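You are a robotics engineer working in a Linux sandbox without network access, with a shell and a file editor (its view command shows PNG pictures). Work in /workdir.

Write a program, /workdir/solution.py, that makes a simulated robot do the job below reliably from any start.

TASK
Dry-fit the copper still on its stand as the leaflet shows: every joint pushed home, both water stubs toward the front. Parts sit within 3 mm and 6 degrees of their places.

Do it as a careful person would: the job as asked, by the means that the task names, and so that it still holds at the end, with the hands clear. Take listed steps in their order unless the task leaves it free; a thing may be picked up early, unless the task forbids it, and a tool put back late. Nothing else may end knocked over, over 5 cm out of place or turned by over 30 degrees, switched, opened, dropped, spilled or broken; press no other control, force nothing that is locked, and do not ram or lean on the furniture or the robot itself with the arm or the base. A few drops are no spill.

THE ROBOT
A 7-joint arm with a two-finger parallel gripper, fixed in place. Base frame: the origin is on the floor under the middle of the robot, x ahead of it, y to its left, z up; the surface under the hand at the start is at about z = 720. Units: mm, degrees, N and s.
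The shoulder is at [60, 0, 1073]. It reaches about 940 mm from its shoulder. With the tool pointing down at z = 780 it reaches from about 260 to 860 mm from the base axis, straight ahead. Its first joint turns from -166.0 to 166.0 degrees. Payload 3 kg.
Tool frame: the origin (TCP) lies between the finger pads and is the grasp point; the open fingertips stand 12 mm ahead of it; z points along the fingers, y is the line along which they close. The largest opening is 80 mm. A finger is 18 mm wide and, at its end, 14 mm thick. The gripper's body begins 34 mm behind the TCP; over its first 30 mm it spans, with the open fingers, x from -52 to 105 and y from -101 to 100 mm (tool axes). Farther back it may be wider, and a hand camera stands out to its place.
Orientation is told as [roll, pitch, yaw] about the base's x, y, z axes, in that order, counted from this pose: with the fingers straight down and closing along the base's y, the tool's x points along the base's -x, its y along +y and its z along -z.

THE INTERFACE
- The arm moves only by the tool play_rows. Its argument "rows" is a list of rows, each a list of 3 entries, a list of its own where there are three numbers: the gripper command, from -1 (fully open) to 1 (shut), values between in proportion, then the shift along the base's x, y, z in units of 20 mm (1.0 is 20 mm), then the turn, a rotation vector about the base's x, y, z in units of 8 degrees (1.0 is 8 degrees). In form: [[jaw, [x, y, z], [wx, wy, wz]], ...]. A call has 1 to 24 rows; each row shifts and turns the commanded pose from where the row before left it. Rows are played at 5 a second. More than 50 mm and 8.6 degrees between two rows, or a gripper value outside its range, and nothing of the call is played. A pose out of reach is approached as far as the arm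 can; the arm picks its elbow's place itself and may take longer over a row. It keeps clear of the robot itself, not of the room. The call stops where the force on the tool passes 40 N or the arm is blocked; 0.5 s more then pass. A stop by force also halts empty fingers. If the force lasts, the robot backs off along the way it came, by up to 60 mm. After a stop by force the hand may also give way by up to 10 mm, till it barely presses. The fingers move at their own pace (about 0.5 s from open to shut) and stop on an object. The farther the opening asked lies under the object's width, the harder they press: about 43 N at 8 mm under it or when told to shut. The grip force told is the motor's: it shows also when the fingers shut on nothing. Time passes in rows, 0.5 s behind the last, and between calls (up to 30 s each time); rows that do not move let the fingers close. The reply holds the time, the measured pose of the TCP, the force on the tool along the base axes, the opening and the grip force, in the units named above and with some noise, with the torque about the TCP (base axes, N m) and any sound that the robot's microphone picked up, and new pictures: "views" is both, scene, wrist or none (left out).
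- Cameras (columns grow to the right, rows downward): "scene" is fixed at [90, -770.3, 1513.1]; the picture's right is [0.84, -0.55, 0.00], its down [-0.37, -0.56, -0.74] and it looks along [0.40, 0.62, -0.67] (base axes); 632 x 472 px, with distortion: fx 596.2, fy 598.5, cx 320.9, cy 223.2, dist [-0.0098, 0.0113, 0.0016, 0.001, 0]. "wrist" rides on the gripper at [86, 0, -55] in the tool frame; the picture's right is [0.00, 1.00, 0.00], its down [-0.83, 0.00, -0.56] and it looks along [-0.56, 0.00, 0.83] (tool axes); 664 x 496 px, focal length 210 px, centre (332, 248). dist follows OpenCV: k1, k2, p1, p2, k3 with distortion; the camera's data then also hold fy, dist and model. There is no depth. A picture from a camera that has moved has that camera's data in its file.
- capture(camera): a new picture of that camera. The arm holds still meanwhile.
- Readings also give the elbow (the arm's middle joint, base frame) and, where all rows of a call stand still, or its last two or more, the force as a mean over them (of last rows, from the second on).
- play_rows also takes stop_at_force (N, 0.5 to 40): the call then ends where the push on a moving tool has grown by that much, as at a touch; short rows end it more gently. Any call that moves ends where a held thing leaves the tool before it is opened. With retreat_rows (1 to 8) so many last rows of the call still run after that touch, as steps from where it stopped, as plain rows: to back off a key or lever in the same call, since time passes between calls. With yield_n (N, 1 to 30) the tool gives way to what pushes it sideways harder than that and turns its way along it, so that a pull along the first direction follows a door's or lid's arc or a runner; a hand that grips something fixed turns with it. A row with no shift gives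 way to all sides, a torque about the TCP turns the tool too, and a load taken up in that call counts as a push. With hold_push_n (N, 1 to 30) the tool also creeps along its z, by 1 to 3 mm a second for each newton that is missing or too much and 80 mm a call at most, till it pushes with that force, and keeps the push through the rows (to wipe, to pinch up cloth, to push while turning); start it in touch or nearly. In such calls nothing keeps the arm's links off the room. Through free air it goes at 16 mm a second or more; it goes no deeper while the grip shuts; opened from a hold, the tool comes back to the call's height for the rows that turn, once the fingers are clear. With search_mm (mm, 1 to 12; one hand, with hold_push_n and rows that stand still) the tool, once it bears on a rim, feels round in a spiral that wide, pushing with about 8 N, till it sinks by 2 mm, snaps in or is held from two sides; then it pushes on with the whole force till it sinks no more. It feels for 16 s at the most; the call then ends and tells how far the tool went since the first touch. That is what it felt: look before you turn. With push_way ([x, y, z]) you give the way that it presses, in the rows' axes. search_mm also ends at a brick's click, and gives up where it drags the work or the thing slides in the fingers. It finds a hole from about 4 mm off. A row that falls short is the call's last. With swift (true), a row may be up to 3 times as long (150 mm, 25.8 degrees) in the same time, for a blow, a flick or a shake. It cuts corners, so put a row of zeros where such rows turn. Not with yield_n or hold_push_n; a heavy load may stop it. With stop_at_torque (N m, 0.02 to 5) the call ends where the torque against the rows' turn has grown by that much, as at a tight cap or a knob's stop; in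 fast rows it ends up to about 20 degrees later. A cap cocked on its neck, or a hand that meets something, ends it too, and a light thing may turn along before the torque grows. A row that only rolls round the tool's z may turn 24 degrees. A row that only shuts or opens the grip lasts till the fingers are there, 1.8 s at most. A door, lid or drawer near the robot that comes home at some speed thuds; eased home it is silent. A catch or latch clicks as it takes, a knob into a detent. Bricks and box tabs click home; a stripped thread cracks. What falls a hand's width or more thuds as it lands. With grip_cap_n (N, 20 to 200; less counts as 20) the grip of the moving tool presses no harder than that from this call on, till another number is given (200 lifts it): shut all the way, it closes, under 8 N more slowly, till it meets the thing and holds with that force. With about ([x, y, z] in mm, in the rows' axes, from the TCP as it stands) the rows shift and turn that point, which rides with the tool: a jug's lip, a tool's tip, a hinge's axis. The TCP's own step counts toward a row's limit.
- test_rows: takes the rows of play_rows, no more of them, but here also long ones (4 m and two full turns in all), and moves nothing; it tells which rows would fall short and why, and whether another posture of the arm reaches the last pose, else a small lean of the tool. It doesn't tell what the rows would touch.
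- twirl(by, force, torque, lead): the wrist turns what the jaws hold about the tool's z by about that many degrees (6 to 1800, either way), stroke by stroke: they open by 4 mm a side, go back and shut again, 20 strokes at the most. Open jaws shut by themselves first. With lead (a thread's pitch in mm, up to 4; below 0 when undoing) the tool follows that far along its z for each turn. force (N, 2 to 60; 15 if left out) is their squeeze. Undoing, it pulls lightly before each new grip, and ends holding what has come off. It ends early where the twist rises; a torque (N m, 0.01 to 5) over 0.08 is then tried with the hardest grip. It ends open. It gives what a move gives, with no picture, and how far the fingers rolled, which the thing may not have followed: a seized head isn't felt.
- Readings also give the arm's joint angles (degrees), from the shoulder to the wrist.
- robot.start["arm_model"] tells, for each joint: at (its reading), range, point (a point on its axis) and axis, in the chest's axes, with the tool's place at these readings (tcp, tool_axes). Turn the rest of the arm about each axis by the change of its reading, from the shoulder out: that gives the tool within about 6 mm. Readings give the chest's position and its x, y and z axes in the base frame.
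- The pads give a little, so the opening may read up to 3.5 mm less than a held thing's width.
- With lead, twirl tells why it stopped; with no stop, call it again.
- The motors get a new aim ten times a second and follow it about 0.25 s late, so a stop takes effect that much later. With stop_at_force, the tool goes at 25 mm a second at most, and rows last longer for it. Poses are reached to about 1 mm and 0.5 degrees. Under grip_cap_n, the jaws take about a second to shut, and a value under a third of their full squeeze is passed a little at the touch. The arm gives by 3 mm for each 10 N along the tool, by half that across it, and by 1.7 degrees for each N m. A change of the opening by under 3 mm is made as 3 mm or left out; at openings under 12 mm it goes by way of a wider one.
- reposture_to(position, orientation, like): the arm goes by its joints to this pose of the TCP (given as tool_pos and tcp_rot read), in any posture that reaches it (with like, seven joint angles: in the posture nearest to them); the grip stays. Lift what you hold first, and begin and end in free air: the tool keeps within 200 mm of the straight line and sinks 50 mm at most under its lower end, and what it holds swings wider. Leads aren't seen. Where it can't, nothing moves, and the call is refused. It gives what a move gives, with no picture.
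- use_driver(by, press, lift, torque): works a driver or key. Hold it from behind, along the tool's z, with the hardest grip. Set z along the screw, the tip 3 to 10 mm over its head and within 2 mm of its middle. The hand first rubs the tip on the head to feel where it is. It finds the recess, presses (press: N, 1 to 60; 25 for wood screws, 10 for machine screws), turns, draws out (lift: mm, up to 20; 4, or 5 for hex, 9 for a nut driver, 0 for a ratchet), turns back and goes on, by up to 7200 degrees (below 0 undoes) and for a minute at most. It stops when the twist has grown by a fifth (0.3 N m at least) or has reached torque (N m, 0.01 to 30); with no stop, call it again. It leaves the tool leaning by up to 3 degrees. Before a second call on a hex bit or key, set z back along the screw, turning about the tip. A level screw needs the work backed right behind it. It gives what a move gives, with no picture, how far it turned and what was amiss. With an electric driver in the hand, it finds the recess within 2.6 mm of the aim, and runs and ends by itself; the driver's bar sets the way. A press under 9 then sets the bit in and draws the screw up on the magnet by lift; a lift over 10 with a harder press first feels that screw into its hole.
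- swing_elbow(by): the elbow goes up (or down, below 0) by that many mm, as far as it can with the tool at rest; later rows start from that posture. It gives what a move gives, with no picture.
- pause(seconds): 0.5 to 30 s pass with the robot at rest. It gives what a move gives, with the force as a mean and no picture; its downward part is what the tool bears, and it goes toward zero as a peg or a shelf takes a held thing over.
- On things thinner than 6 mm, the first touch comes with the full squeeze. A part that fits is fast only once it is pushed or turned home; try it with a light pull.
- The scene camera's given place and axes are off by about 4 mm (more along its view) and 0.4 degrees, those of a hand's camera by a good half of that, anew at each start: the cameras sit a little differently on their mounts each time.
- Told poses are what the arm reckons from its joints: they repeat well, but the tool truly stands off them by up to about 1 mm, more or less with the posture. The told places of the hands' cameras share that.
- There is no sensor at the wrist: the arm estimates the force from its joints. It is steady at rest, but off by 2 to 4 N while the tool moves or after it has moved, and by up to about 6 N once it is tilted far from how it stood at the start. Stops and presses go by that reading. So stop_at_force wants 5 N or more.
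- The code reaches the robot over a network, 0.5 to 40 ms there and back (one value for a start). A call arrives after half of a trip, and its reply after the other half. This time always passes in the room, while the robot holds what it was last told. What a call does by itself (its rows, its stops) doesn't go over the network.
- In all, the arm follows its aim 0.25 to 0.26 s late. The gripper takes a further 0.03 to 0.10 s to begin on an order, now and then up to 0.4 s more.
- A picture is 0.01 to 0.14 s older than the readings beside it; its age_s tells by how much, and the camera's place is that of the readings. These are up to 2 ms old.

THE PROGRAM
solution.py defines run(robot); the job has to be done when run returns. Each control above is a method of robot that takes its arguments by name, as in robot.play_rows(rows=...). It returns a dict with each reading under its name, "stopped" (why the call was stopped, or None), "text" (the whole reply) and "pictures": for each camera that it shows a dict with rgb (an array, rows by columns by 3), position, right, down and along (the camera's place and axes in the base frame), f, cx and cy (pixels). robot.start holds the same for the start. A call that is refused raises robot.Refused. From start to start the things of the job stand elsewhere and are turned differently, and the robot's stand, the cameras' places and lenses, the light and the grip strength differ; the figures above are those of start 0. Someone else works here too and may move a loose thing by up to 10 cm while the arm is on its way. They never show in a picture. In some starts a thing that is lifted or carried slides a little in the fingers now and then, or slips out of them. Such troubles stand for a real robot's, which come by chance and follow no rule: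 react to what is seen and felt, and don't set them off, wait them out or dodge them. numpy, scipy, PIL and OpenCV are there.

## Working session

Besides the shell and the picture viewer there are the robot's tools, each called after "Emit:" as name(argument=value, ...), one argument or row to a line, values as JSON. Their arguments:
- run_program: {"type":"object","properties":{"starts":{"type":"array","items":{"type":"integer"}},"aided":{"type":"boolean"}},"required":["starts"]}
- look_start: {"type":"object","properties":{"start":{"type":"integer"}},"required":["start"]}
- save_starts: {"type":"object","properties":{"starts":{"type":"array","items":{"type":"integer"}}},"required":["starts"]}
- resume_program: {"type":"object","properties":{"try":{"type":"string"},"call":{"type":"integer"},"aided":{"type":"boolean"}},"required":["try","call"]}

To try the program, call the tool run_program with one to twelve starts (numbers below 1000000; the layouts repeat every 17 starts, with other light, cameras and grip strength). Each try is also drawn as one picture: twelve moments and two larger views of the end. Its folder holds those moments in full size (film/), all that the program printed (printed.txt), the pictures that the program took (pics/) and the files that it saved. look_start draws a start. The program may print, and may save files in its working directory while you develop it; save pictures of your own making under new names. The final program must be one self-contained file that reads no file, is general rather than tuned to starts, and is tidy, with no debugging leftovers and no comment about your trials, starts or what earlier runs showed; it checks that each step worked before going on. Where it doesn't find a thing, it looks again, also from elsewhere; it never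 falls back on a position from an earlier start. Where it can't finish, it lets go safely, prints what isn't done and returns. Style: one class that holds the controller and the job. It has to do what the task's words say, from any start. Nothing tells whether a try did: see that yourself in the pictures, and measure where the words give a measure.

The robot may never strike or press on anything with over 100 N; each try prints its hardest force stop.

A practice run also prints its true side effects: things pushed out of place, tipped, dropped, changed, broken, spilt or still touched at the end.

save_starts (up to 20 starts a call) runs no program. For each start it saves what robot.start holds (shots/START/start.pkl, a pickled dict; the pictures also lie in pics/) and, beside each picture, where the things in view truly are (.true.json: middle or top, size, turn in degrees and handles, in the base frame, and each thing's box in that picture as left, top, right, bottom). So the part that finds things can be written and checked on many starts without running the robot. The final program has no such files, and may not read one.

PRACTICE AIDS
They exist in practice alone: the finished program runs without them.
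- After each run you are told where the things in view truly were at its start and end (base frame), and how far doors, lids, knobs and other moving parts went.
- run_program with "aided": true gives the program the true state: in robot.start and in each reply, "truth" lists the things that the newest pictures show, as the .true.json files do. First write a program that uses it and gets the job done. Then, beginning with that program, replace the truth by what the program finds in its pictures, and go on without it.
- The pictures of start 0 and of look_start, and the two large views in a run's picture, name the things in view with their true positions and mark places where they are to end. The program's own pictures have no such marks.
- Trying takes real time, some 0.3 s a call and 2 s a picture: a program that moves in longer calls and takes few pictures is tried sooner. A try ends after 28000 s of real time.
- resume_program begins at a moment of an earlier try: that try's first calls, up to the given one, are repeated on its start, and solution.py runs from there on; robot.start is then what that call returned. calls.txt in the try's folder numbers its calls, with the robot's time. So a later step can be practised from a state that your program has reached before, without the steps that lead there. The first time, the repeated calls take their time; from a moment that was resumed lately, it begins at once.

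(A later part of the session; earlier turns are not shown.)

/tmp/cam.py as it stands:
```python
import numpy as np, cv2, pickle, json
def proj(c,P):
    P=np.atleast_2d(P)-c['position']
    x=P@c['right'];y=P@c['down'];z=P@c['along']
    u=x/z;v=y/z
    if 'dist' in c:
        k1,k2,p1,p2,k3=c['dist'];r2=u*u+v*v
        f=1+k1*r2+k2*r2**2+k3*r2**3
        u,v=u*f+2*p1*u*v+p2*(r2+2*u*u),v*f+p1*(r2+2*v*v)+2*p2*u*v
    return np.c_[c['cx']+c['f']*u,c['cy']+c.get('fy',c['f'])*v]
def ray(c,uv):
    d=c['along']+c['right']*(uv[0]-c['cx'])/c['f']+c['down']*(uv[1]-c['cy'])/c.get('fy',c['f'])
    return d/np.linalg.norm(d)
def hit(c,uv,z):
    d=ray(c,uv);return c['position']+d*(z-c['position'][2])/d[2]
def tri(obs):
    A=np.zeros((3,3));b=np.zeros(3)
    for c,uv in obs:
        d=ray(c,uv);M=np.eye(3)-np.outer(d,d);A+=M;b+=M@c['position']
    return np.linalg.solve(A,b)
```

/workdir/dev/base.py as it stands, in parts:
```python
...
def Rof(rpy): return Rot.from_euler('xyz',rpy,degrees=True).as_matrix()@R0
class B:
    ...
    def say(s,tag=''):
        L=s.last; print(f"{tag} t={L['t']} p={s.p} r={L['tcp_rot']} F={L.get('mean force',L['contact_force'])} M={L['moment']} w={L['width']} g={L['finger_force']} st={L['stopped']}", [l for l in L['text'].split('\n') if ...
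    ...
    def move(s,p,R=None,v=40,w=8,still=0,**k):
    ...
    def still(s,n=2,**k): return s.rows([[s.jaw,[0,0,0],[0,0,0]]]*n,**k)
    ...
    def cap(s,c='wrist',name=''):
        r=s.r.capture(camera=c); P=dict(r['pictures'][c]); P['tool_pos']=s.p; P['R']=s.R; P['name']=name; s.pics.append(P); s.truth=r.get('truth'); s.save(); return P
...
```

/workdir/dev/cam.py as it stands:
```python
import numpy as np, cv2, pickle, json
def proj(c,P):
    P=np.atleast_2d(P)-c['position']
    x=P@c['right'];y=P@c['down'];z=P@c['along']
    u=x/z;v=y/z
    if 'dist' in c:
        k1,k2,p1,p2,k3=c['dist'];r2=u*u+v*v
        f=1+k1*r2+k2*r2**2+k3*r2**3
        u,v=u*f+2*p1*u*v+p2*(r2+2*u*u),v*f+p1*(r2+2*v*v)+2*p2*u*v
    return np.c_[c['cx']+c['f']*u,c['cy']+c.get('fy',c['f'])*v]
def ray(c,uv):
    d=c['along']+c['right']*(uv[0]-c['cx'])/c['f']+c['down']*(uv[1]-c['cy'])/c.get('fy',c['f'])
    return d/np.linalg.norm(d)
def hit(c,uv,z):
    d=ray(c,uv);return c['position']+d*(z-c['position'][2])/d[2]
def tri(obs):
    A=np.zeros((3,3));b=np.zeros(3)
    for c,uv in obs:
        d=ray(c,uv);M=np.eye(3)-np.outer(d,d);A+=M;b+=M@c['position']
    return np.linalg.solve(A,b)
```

View /workdir/runs/006_start0/film.png

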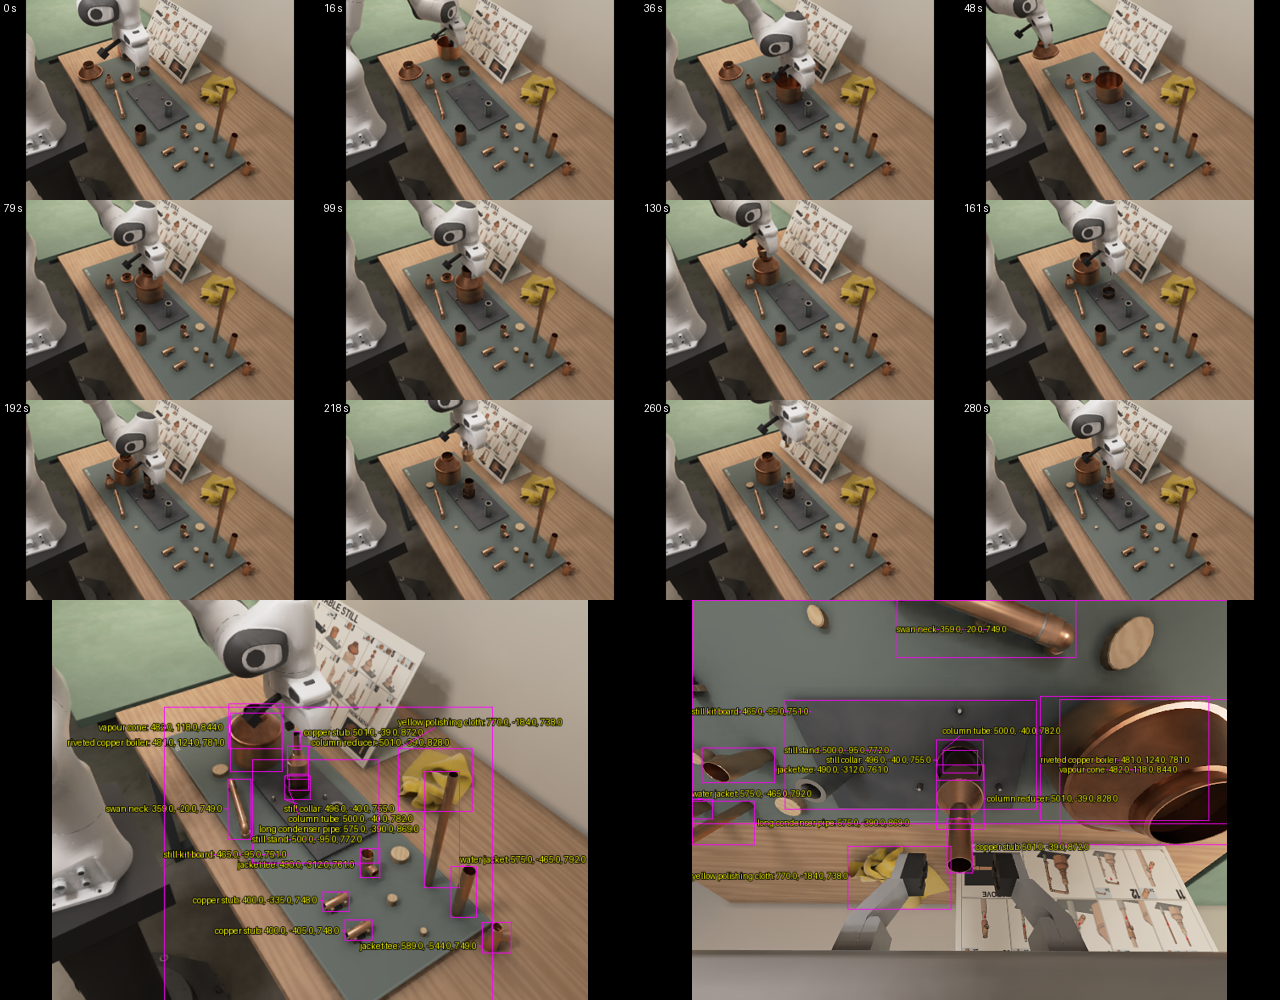

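```bash
cd /workdir
cat dev/base.py > solution.py; cat >> solution.py <<'E'
def run(robot):
    b=B(robot); log=[]
    def rec(): log.append((b.last['joint angles'],b.p,b.R,b.last['elbow']))
    rec()
    r=robot.test_rows(rows=[[-1,[3,10,5],[0,-4,0]]]); print(r)
    r=robot.test_rows(rows=[[-1,[30,10,5],[0,-4,0]]]); print(r['text'])
    def go(p,e,n=3):
        p0=b.cp.copy();R0_=b.cR.copy();rv=Rot.from_matrix(Rof(e)@R0_.T).as_rotvec()
        for i in range(1,n+1):
            b.move(p0+(np.array(p)-p0)*i/n,Rot.from_rotvec(rv*i/n).as_matrix()@R0_); rec(); print(b.last['joint angles'],b.p-b.cp,b.last['stopped'])
    go([450,-350,1150],[0,0,0]); go([450,400,1150],[0,0,0]); go([450,400,1150],[0,0,-80]);go([450,0,1150],[0,70,-80]); go([500,-300,1100],[0,70,-80])
    for i in range(3): b.still(10); rec(); print(b.last['joint angles'])
    q=b.last['joint angles']
    b.last=robot.swing_elbow(by=-40); b.say('swing'); print(b.last['joint angles']); rec()
    for i in range(2): b.still(10); rec(); print(b.last['joint angles'])
    go([500,-300,1200],[0,70,-80])
    like=list(b.last['joint angles']); like[0]+=30; like[2]-=30
    b.last=robot.reposture_to(position=list(b.p),orientation=b.last['tcp_rot'],like=like); print('like',like,b.last['joint angles'],b.last['t']); rec()
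    for i in range(2): b.still(10); rec(); print(b.last['joint angles'])
    go([500,-300,1100],[0,70,-80])
    pickle.dump(log,open('log.pkl','wb'))
E
```

```text
(no output)
```

Emit:
run_program(
  starts=[0],
)

```text
start 0: the program ran to its end; ended at 48 s after 32 calls; force stops 0; side effects: none; picture: runs/007_start0/film.png
truly, at the start (base frame, mm): riveted copper boiler middle [579.0, 306.0, 774.0], turned 149.0 degrees; vapour cone middle [339.0, 268.0, 761.0], turned 165.0 degrees; still collar middle [565.0, 120.0, 745.0], turned -90.0 degrees; still cap middle [470.0, 120.0, 745.0], turned -90.0 degrees; column tube middle [344.0, -240.0, 772.0], turned -65.0 degrees; column reducer middle [380.0, 120.0, 766.0], turned -90.0 degrees; copper stub middle [491.0, -435.0, 755.0], turned -170.0 degrees; long condenser pipe middle [575.0, -390.0, 869.0], turned -90.0 degrees; jacket tee middle [490.0, -312.0, 761.0], turned -90.0 degrees; water jacket middle [575.0, -465.0, 792.0], turned -90.0 degrees; jacket tee middle [589.0, -544.0, 749.0], turned -28.0 degrees; copper stub middle [400.0, -335.0, 748.0], turned -90.0 degrees; copper stub middle [400.0, -405.0, 748.0], turned -90.0 degrees; swan neck middle [359.0, -20.0, 749.0], turned 75.0 degrees; still stand middle [500.0, -95.0, 772.0], turned -90.0 degrees; still kit board middle [465.0, -95.0, 751.0], turned -90.0 degrees
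truly, at the end (base frame, mm): riveted copper boiler middle [579.0, 306.0, 774.0], turned 149.0 degrees; vapour cone middle [339.0, 268.0, 761.0], turned 165.0 degrees; still collar middle [565.0, 120.0, 745.0], turned -90.0 degrees; still cap middle [470.0, 120.0, 745.0], turned -90.0 degrees; column tube middle [344.0, -240.0, 772.0], turned -65.0 degrees; column reducer middle [380.0, 120.0, 766.0], turned -90.0 degrees; copper stub middle [491.0, -435.0, 755.0], turned -170.0 degrees; long condenser pipe middle [575.0, -390.0, 869.0], turned -90.0 degrees; jacket tee middle [490.0, -312.0, 761.0], turned -90.0 degrees; water jacket middle [575.0, -465.0, 792.0], turned -90.0 degrees; jacket tee middle [589.0, -544.0, 749.0], turned -28.0 degrees; copper stub middle [400.0, -335.0, 748.0], turned -90.0 degrees; copper stub middle [400.0, -405.0, 748.0], turned -90.0 degrees; swan neck middle [359.0, -20.0, 749.0], turned 75.0 degrees; still stand middle [500.0, -95.0, 772.0], turned -90.0 degrees; still kit board middle [465.0, -95.0, 751.0], turned -90.0 degrees
{'stopped': None, 'text': 'every row is in reach', 'every row is in reach': '', 'pictures': {}}
would fall short: row 1 (row 1: the arm is stretched; short by 64.0 mm and 2.0 degrees; no clear posture reaches the last pose from here)
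[-19.5, -24.9, -8.1, 147.0, -3.9, 57.8, -24.7] [-0.53 -0.3   0.33] None
[-21.5, -17.2, -13.3, 132.2, -4.2, 64.7, -32.4] [0.03 0.3  0.47] None
[-23.1, -7.0, -17.9, 114.5, -2.2, 72.3, -40.3] [-0.5 -0.1 -0.1] None
[-13.5, -28.4, -0.6, 135.3, -0.5, 73.0, -13.8] [-0.5  0.5  0.2] None
[-3.3, -27.4, 20.7, 132.7, 9.7, 73.5, 12.5] [-0.2  0.3  0.6] None
[3.8, -0.7, 41.8, 107.4, 0.3, 73.3, 45.6] [0.  0.1 0. ] None
[4.0, -0.7, 41.6, 107.4, 0.3, 73.2, 72.5] [-0.1  0.4  0. ] None
[4.3, -0.6, 41.4, 107.3, 0.2, 73.3, 98.9] [-0.1  0.3  0.1] None
[-59.3, -55.0, 73.9, 103.4, 52.1, 94.9, 90.6] [-0.1  0.5  0.5] None
[-50.8, -47.6, 57.3, 126.8, 60.9, 92.6, 71.6] [-0.7   0.73 -0.1 ] None
[-54.3, -34.8, 42.7, 135.1, 61.8, 101.1, 53.8] [-1.    0.37  0.4 ] None
[-60.3, -11.7, 30.9, 129.5, 55.1, 113.1, 44.0] [-0.8 -0.3  0.3] None
[-62.5, 2.8, 26.7, 117.2, 45.0, 114.1, 42.2] [0.13 0.7  0.17] None
[-67.4, 18.3, 27.4, 100.9, 36.7, 117.2, 43.2] [ 0.47 -0.2   0.33] None
[-66.1, 35.5, 23.9, 77.8, 31.1, 124.6, 45.7] [-0.2  0.6 -0.3] None
[-66.2, 35.4, 24.0, 77.9, 31.1, 124.5, 45.7]
[-66.2, 35.4, 24.0, 77.9, 31.1, 124.5, 45.7]
[-66.2, 35.4, 24.0, 77.9, 31.1, 124.5, 45.7]
swing t=31.7 p=[ 500.7 -299.5 1099.5] r=[-0.5, 69.9, -80.4] F=[-1.0, -0.3, 2.1] M=[-0.45, -0.35, -0.06] w=80.0 g=0.1 st=None []
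[-89.6, 50.2, 61.8, 79.6, 14.0, 117.2, 61.6]
[-89.6, 50.1, 61.7, 79.7, 14.1, 117.2, 61.6]
[-89.6, 50.1, 61.7, 79.7, 14.1, 117.2, 61.6]
[-89.3, 48.4, 62.4, 77.0, 16.5, 119.9, 63.8] [0.6  1.2  0.07] None
[-89.2, 48.1, 64.4, 73.7, 17.9, 122.6, 67.2] [0.4  0.8  0.43] None
[-88.1, 47.3, 64.7, 69.7, 20.4, 125.6, 70.2] [0.1 1.  0.2] None
like [-58.099999999999994, 47.3, 34.7, 69.7, 20.4, 125.6, 70.2] [-73.4, 36.0, 36.4, 67.9, 33.5, 131.7, 58.8] 40.4
[-73.4, 36.1, 36.5, 67.9, 33.4, 131.7, 58.9]
[-73.4, 36.1, 36.5, 67.9, 33.4, 131.7, 58.9]
[-73.3, 36.1, 35.4, 71.9, 31.4, 128.8, 55.0] [0.   0.7  0.53] None
[-73.0, 36.6, 34.3, 75.3, 29.5, 125.8, 51.6] [0.6  1.   0.17] None
[-72.5, 37.5, 33.2, 78.1, 27.8, 122.9, 48.7] [0.2 0.9 0.8] None
```

```bash
cd /workdir; cat > dev/kin.py <<'E'
import numpy as np, pickle
from scipy.spatial.transform import Rotation as Rot
A=np.array([0,0,0,82.5,-82.5,0,88.]);D=np.array([0,0,316,0,384,0,0.]);AL=np.radians([0,-90,90,90,-90,90,90])
def fk(q,s5=1):
    t=np.radians([q[0],q[1],q[2],-q[3],s5*q[4],180-q[5],q[6]])
    T=np.eye(4);T[:3,3]=[60,0,1073];F=[]
    for i in range(7):
        c,s,ca,sa=np.cos(t[i]),np.sin(t[i]),np.cos(AL[i]),np.sin(AL[i])
        T=T@np.array([[c,-s,0,A[i]],[s*ca,c*ca,-sa,-sa*D[i]],[s*sa,c*sa,ca,ca*D[i]],[0,0,0,1]]);F.append(T)
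    return F
if __name__=='__main__':
    np.set_printoptions(precision=2,suppress=True,linewidth=200)
    L=pickle.load(open('runs/007_start0/log.pkl','rb'))
    for q,p,R,e in L[::3]:
        F=fk(q);T=F[-1]
        print(T[:3,:3].T@(p-T[:3,3]),Rot.from_matrix(T[:3,:3].T@R).as_rotvec(degrees=True),F[3][:3,3]-e)
    sg=np.array([1,1,1,-1,1,-1,1])
    def tool(q):
        F=fk(q);T=F[-1];return F,T[:3,3]+T[:3,2]*210,T[:3,:3]@np.diag([-1,-1,1])
    for (q0,p0,R0,_),(q1,p1,R1,_) in zip(L,L[1:]):
        q=np.array(q0);_,pa,Ra=tool(q0);_,pb,Rb=tool(q1);rv=Rot.from_matrix(Rb@Ra.T).as_rotvec()
        for i in range(1,31):
            F,p,R=tool(q);pt=pa+(pb-pa)*i/30;Rt=Rot.from_rotvec(rv*i/30).as_matrix()@Ra
            J=np.array([np.r_[np.cross(f[:3,2],p-f[:3,3]),f[:3,2]]*s for f,s in zip(F,sg)]).T
            q=q+np.degrees(np.linalg.pinv(J)@np.r_[pt-p,Rot.from_matrix(Rt@R.T).as_rotvec()])
        print(np.array(q1)-q0,q-q1)
E
python3 dev/kin.py
```

```text
[ -0.13   0.13 206.57] [ -0.     0.04 179.95] [-0.07  0.01 -0.1 ]
[ -0.27   0.3  207.07] [  -0.09   -0.03 -179.9 ] [0.2  0.21 0.11]
[  0.4   -0.09 206.91] [   0.01    0.08 -179.99] [-0.13 -0.21 -0.37]
[ -0.23  -0.17 206.91] [ -0.15  -0.07 179.95] [-0.2  -0.24 -0.11]
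[ -0.31  -0.21 207.2 ] [ -0.07   0.05 179.96] [ 0.3   0.54 -0.31]
[ -0.41  -0.01 206.88] [  0.07   0.05 179.97] [-0.42 -0.37 -0.54]
[ -0.    -0.08 207.27] [ -0.04   0.01 180.  ] [-0.84 -0.15 -0.08]
[ -0.38  -0.29 206.81] [  0.06  -0.04 179.92] [-0.49  0.1  -0.31]
[  0.4    0.15 206.88] [  -0.03    0.07 -179.96] [0.04 0.47 0.49]
[ -0.25   0.3  206.44] [  0.13  -0.11 179.95] [0.63 0.14 0.35]
[ -0.49  -0.28 207.17] [   0.01   -0.11 -179.99] [ 0.4   0.09 -0.33]
[ -3.8   5.1  -6.5 -12.3  -2.9   7.1  -8.3] [-0.25  0.01  0.24  0.    0.12 -0.01 -0.1 ]
[ -2.    7.7  -5.2 -14.8  -0.3   6.9  -7.7] [-0.14  0.01  0.13  0.    0.04 -0.   -0.03]
[ -1.6  10.2  -4.6 -17.7   2.    7.6  -7.9] [-0.21  0.01  0.2   0.    0.03 -0.   -0.02]
[  9.6 -21.4  17.3  20.8   1.7   0.7  26.5] [-0.58 -0.01  0.48  0.01  0.24 -0.   -0.22]
[10.2  1.  21.3 -2.6 10.2  0.5 26.3] [ 0.51  0.07 -0.42  0.02 -0.21 -0.04  0.19]
[  7.1  26.7  21.1 -25.3  -9.4  -0.2  33.1] [-1.17 -0.03  1.15  0.02  0.04 -0.02 -0.02]
[ 0.2  0.  -0.2  0.   0.  -0.1 26.9] [-0.37 -0.    0.37 -0.    0.01  0.   -0.  ]
[ 0.3  0.1 -0.2 -0.1 -0.1  0.1 26.4] [-0.41 -0.    0.4  -0.    0.01  0.   -0.  ]
[-63.6 -54.4  32.5  -3.9  51.9  21.6  -8.3] [ 63.36  54.16 -32.4    4.11 -51.69 -21.85  34.98]
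[  8.5   7.4 -16.6  23.4   8.8  -2.3 -19. ] [ 0.2   0.22 -0.05  0.03 -0.15 -0.21  0.09]
[ -3.5  12.8 -14.6   8.3   0.9   8.5 -17.8] [ 0.13  0.06 -0.08  0.02 -0.04 -0.08  0.03]
[ -6.   23.1 -11.8  -5.6  -6.7  12.   -9.8] [-2.52 -0.31  2.31 -0.05  0.26  0.44 -0.28]
[ -2.2  14.5  -4.2 -12.3 -10.1   1.   -1.8] [-1.36  0.03  1.39  0.01 -0.04 -0.05  0.04]
[ -4.9  15.5   0.7 -16.3  -8.3   3.1   1. ] [ 3.06 -0.43 -3.52 -0.11  0.6   0.55 -0.66]
[  1.3  17.2  -3.5 -23.1  -5.6   7.4   2.5] [-0.81  0.2   1.15  0.07 -0.4  -0.24  0.36]
[-0.1 -0.1  0.1  0.1  0.  -0.1  0. ] [ 0.07 -0.02 -0.1  -0.01  0.03  0.02 -0.03]
[0. 0. 0. 0. 0. 0. 0.] [0. 0. 0. 0. 0. 0. 0.]
[0. 0. 0. 0. 0. 0. 0.] [0. 0. 0. 0. 0. 0. 0.]
[-23.4  14.8  37.8   1.7 -17.1  -7.3  15.9] [ 23.48 -14.58 -37.79  -1.97  17.09   7.34 -15.81]
[ 0.  -0.1 -0.1  0.1  0.1  0.   0. ] [-0.04  0.06  0.09  0.   -0.06 -0.02  0.05]
[0. 0. 0. 0. 0. 0. 0.] [0. 0. 0. 0. 0. 0. 0.]
[ 0.3 -1.7  0.7 -2.7  2.4  2.7  2.2] [-0.27  0.37  0.58  0.03 -0.34 -0.11  0.32]
[ 0.1 -0.3  2.  -3.3  1.4  2.7  3.4] [ 0.4  -0.58 -0.94 -0.05  0.54  0.18 -0.5 ]
[ 1.1 -0.8  0.3 -4.   2.5  3.   3. ] [-0.24  0.36  0.62  0.04 -0.35 -0.13  0.31]
[ 14.7 -11.3 -28.3  -1.8  13.1   6.1 -11.4] [-14.69  11.32  28.34   1.81 -13.14  -6.03  11.28]
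[ 0.   0.1  0.1  0.  -0.1  0.   0.1] [ 0.07 -0.03 -0.11 -0.01  0.04  0.02 -0.04]
[0. 0. 0. 0. 0. 0. 0.] [0. 0. 0. 0. 0. 0. 0.]
[ 0.1  0.  -1.1  4.  -2.  -2.9 -3.9] [-0.29  0.12  0.46  0.03 -0.17 -0.1   0.15]
[ 0.3  0.5 -1.1  3.4 -1.9 -3.  -3.4] [-0.28  0.11  0.43  0.02 -0.16 -0.09  0.15]
[ 0.5  0.9 -1.1  2.8 -1.7 -2.9 -2.9] [-0.3   0.11  0.45  0.02 -0.17 -0.09  0.16]
```

```bash
cd /workdir
python3 - <<'E'
import sys; sys.path.insert(0,'dev')
from cam import *
from base import *
ims=[]
for s in range(17):
    d=pickle.load(open(f'shots/{s}/start.pkl','rb'));w=d['pictures']['wrist'];R=Rof(d['tcp_rot'])
    print(s,R.T@(w['position']-d['tool_pos']),R.T@w['along']*100,R.T@w['right']*100,w['f'],w['cx'],w['cy'],w['rgb'].shape,'dist' in w, d['pictures']['scene']['rgb'].shape,d['pictures']['scene']['f'],d['pictures']['scene'].get('model'))
    if s<12:
        cx,cy=int(w['cx']),int(w['cy'])
        im=cv2.resize(w['rgb'][cy+50:cy+140,cx-135:cx-65],None,fx=4.5,fy=4.5,interpolation=cv2.INTER_CUBIC);ims.append(im)
cv2.imwrite('/tmp/a.png',np.vstack([np.hstack(ims[:6]),np.hstack(ims[6:])])[...,::-1])
E
```

```text
0 [ 84.8  -0.7 -54.9] [-56.25  -0.02  82.68] [ -0.07 100.    -0.02] 209.6 332.0 248.0 (496, 664, 3) False (472, 632, 3) 596.2 radial
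1 [ 86.5  -0.2 -55.3] [-56.19   0.1   82.72] [  0.21 100.     0.02] 209.6 332.0 248.0 (496, 664, 3) False (472, 632, 3) 509.4 radial
2 [ 86.1    0.65 -54.9 ] [-56.32  -0.2   82.63] [ -0.06 100.     0.19] 209.6 332.0 248.0 (496, 664, 3) False (472, 632, 3) 525.6 radial
3 [ 84.6   0.1 -55.1] [-56.16   0.03  82.74] [ -0.17 100.    -0.15] 209.6 332.0 248.0 (496, 664, 3) False (472, 632, 3) 494.8 radial
4 [ 84.6   0.6 -54.9] [-56.24   0.03  82.69] [ -0.03 100.    -0.07] 209.6 332.0 248.0 (496, 664, 3) False (472, 632, 3) 382.5 radial
5 [ 86.3   0.1 -54.9] [-56.33  -0.07  82.63] [ -0.14 100.    -0.01] 209.6 332.0 248.0 (496, 664, 3) False (472, 632, 3) 428.6 radial
6 [ 85.4  -0.7 -55. ] [-56.19  -0.02  82.72] [ -0.06 100.    -0.02] 209.6 332.0 248.0 (496, 664, 3) False (472, 632, 3) 441.1 radial
7 [ 86.2  -1.  -55. ] [-56.19  -0.04  82.72] [  0.14 100.     0.13] 209.6 332.0 248.0 (496, 664, 3) False (472, 632, 3) 384.0 radial
8 [ 85.5    0.75 -54.7 ] [-56.3    0.12  82.64] [  0.07 100.    -0.11] 209.6 332.0 248.0 (496, 664, 3) False (472, 632, 3) 366.3 radial
9 [ 86.6  -0.1 -55.1] [-55.99  -0.03  82.86] [  0.05 100.     0.08] 209.6 332.0 248.0 (496, 664, 3) False (472, 632, 3) 557.5 radial
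10 [ 84.9   -0.25 -54.6 ] [-56.35  -0.01  82.62] [ -0.14 100.    -0.08] 209.6 332.0 248.0 (496, 664, 3) False (472, 632, 3) 439.6 radial
11 [ 85.1    1.25 -55.1 ] [-56.15  -0.02  82.75] [ -0.12 100.    -0.05] 209.6 332.0 248.0 (496, 664, 3) False (472, 632, 3) 454.5 radial
12 [ 84.9   -0.45 -55.05] [-56.3    0.05  82.64] [  0.05 100.    -0.04] 209.6 332.0 248.0 (496, 664, 3) False (472, 632, 3) 474.2 radial
13 [ 86.1   0.9 -54.7] [-56.36   0.03  82.61] [ -0.03 100.    -0.04] 209.6 332.0 248.0 (496, 664, 3) False (472, 632, 3) 644.4 radial
14 [ 86.3    0.75 -54.95] [-56.34  -0.03  82.61] [  0.04 100.     0.06] 209.6 332.0 248.0 (496, 664, 3) False (472, 632, 3) 644.4 radial
15 [ 86.2   0.2 -54.9] [-56.26  -0.05  82.67] [  0.03 100.     0.08] 209.6 332.0 248.0 (496, 664, 3) False (472, 632, 3) 576.0 radial
16 [ 85.1   -0.9  -54.95] [-56.28   0.08  82.66] [ -0.03 100.    -0.12] 209.6 332.0 248.0 (496, 664, 3) False (472, 632, 3) 499.4 radial
```

View /tmp/a.png

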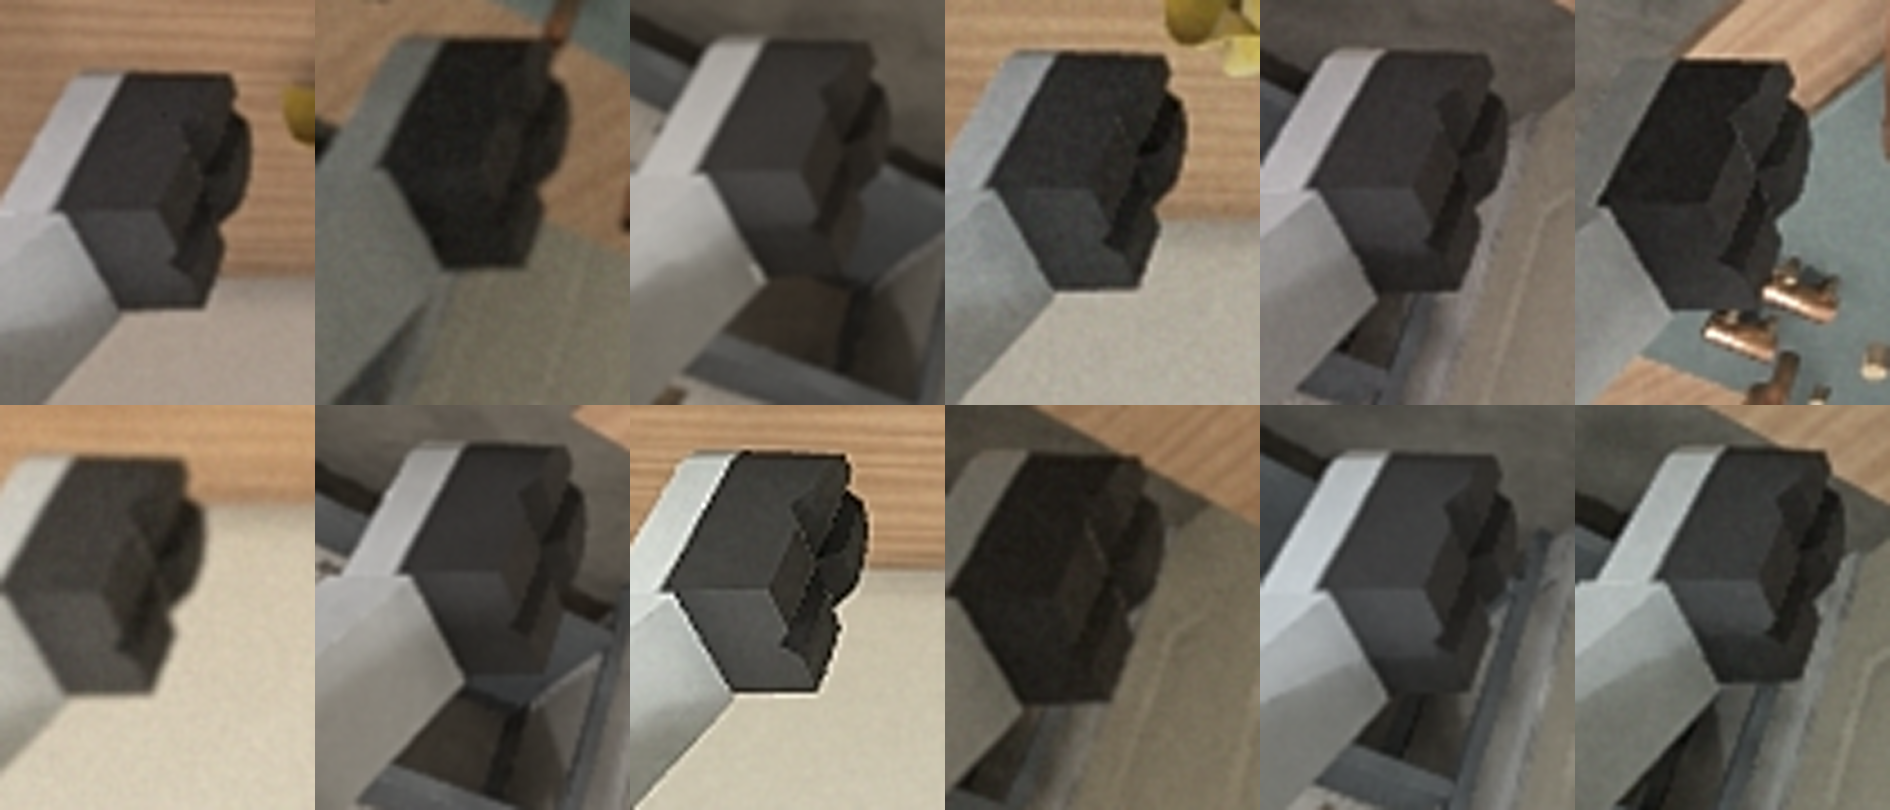

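```bash
cd /workdir; python3 - <<'E'
import sys; sys.path.insert(0,'dev')
from cam import *
from base import *
for run in ('003','005'):
  P=pickle.load(open(f'runs/{run}_start0/pics.pkl','rb'))
  for w in P[::4]:
    R=w['R']
    print(w['tool_pos'],R.T@(w['position']-w['tool_pos']),R.T@w['along']*100,R.T@w['right']*100,w['age_s'])
E
```

```text
[ 479.4   99.7 1020.6] [ 84.93  -0.71 -53.92] [-56.25  -0.06  82.68] [ -0.04 100.     0.05] 0.022
[722.5 270.9 943.2] [ 84.85  -1.   -53.99] [-56.27   0.04  82.67] [  0.   100.    -0.05] 0.02
[697.1 149.9 889.4] [ 85.09  -0.89 -54.17] [-56.26  -0.03  82.67] [ -0.05 100.     0.  ] 0.039
[450.    0.2 999.8] [ 84.7  -0.8 -54.8] [-56.26  -0.06  82.67] [ -0.1  100.     0.01] 0.025
[450.  -49.1 898.4] [ 84.4    0.46 -55.15] [-56.24   0.02  82.69] [  0.01 100.    -0.02] 0.028
[499.9 -34.1 769.9] [ 85.1   -1.   -55.25] [-56.23  -0.08  82.69] [ -0.1  100.     0.02] 0.044
[610.7 120.2 800. ] [ 84.81  -0.94 -54.94] [-56.21   0.04  82.71] [ -0.02 100.    -0.07] 0.034
[379.2 120.  785.5] [ 85.31  -0.69 -55.  ] [-56.27  -0.01  82.66] [ -0.11 100.    -0.07] 0.041
[500.  306.2 839.9] [ 85.01  -0.71 -55.05] [-56.17   0.08  82.73] [  0.01 100.    -0.09] 0.05
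[358.7 -69.8 790.3] [ 86.25  -0.95 -55.05] [-56.16  -0.04  82.74] [ -0.02 100.01   0.05] 0.047
[ 400.3 -334.2  769.7] [ 84.29   0.18 -55.25] [-56.2   -0.08  82.71] [ -0.13 100.     0.01] 0.031
[ 519.7 -289.7  815.4] [ 84.91  -0.81 -55.  ] [-56.28   0.01  82.66] [  0.02 100.     0.  ] 0.043
```

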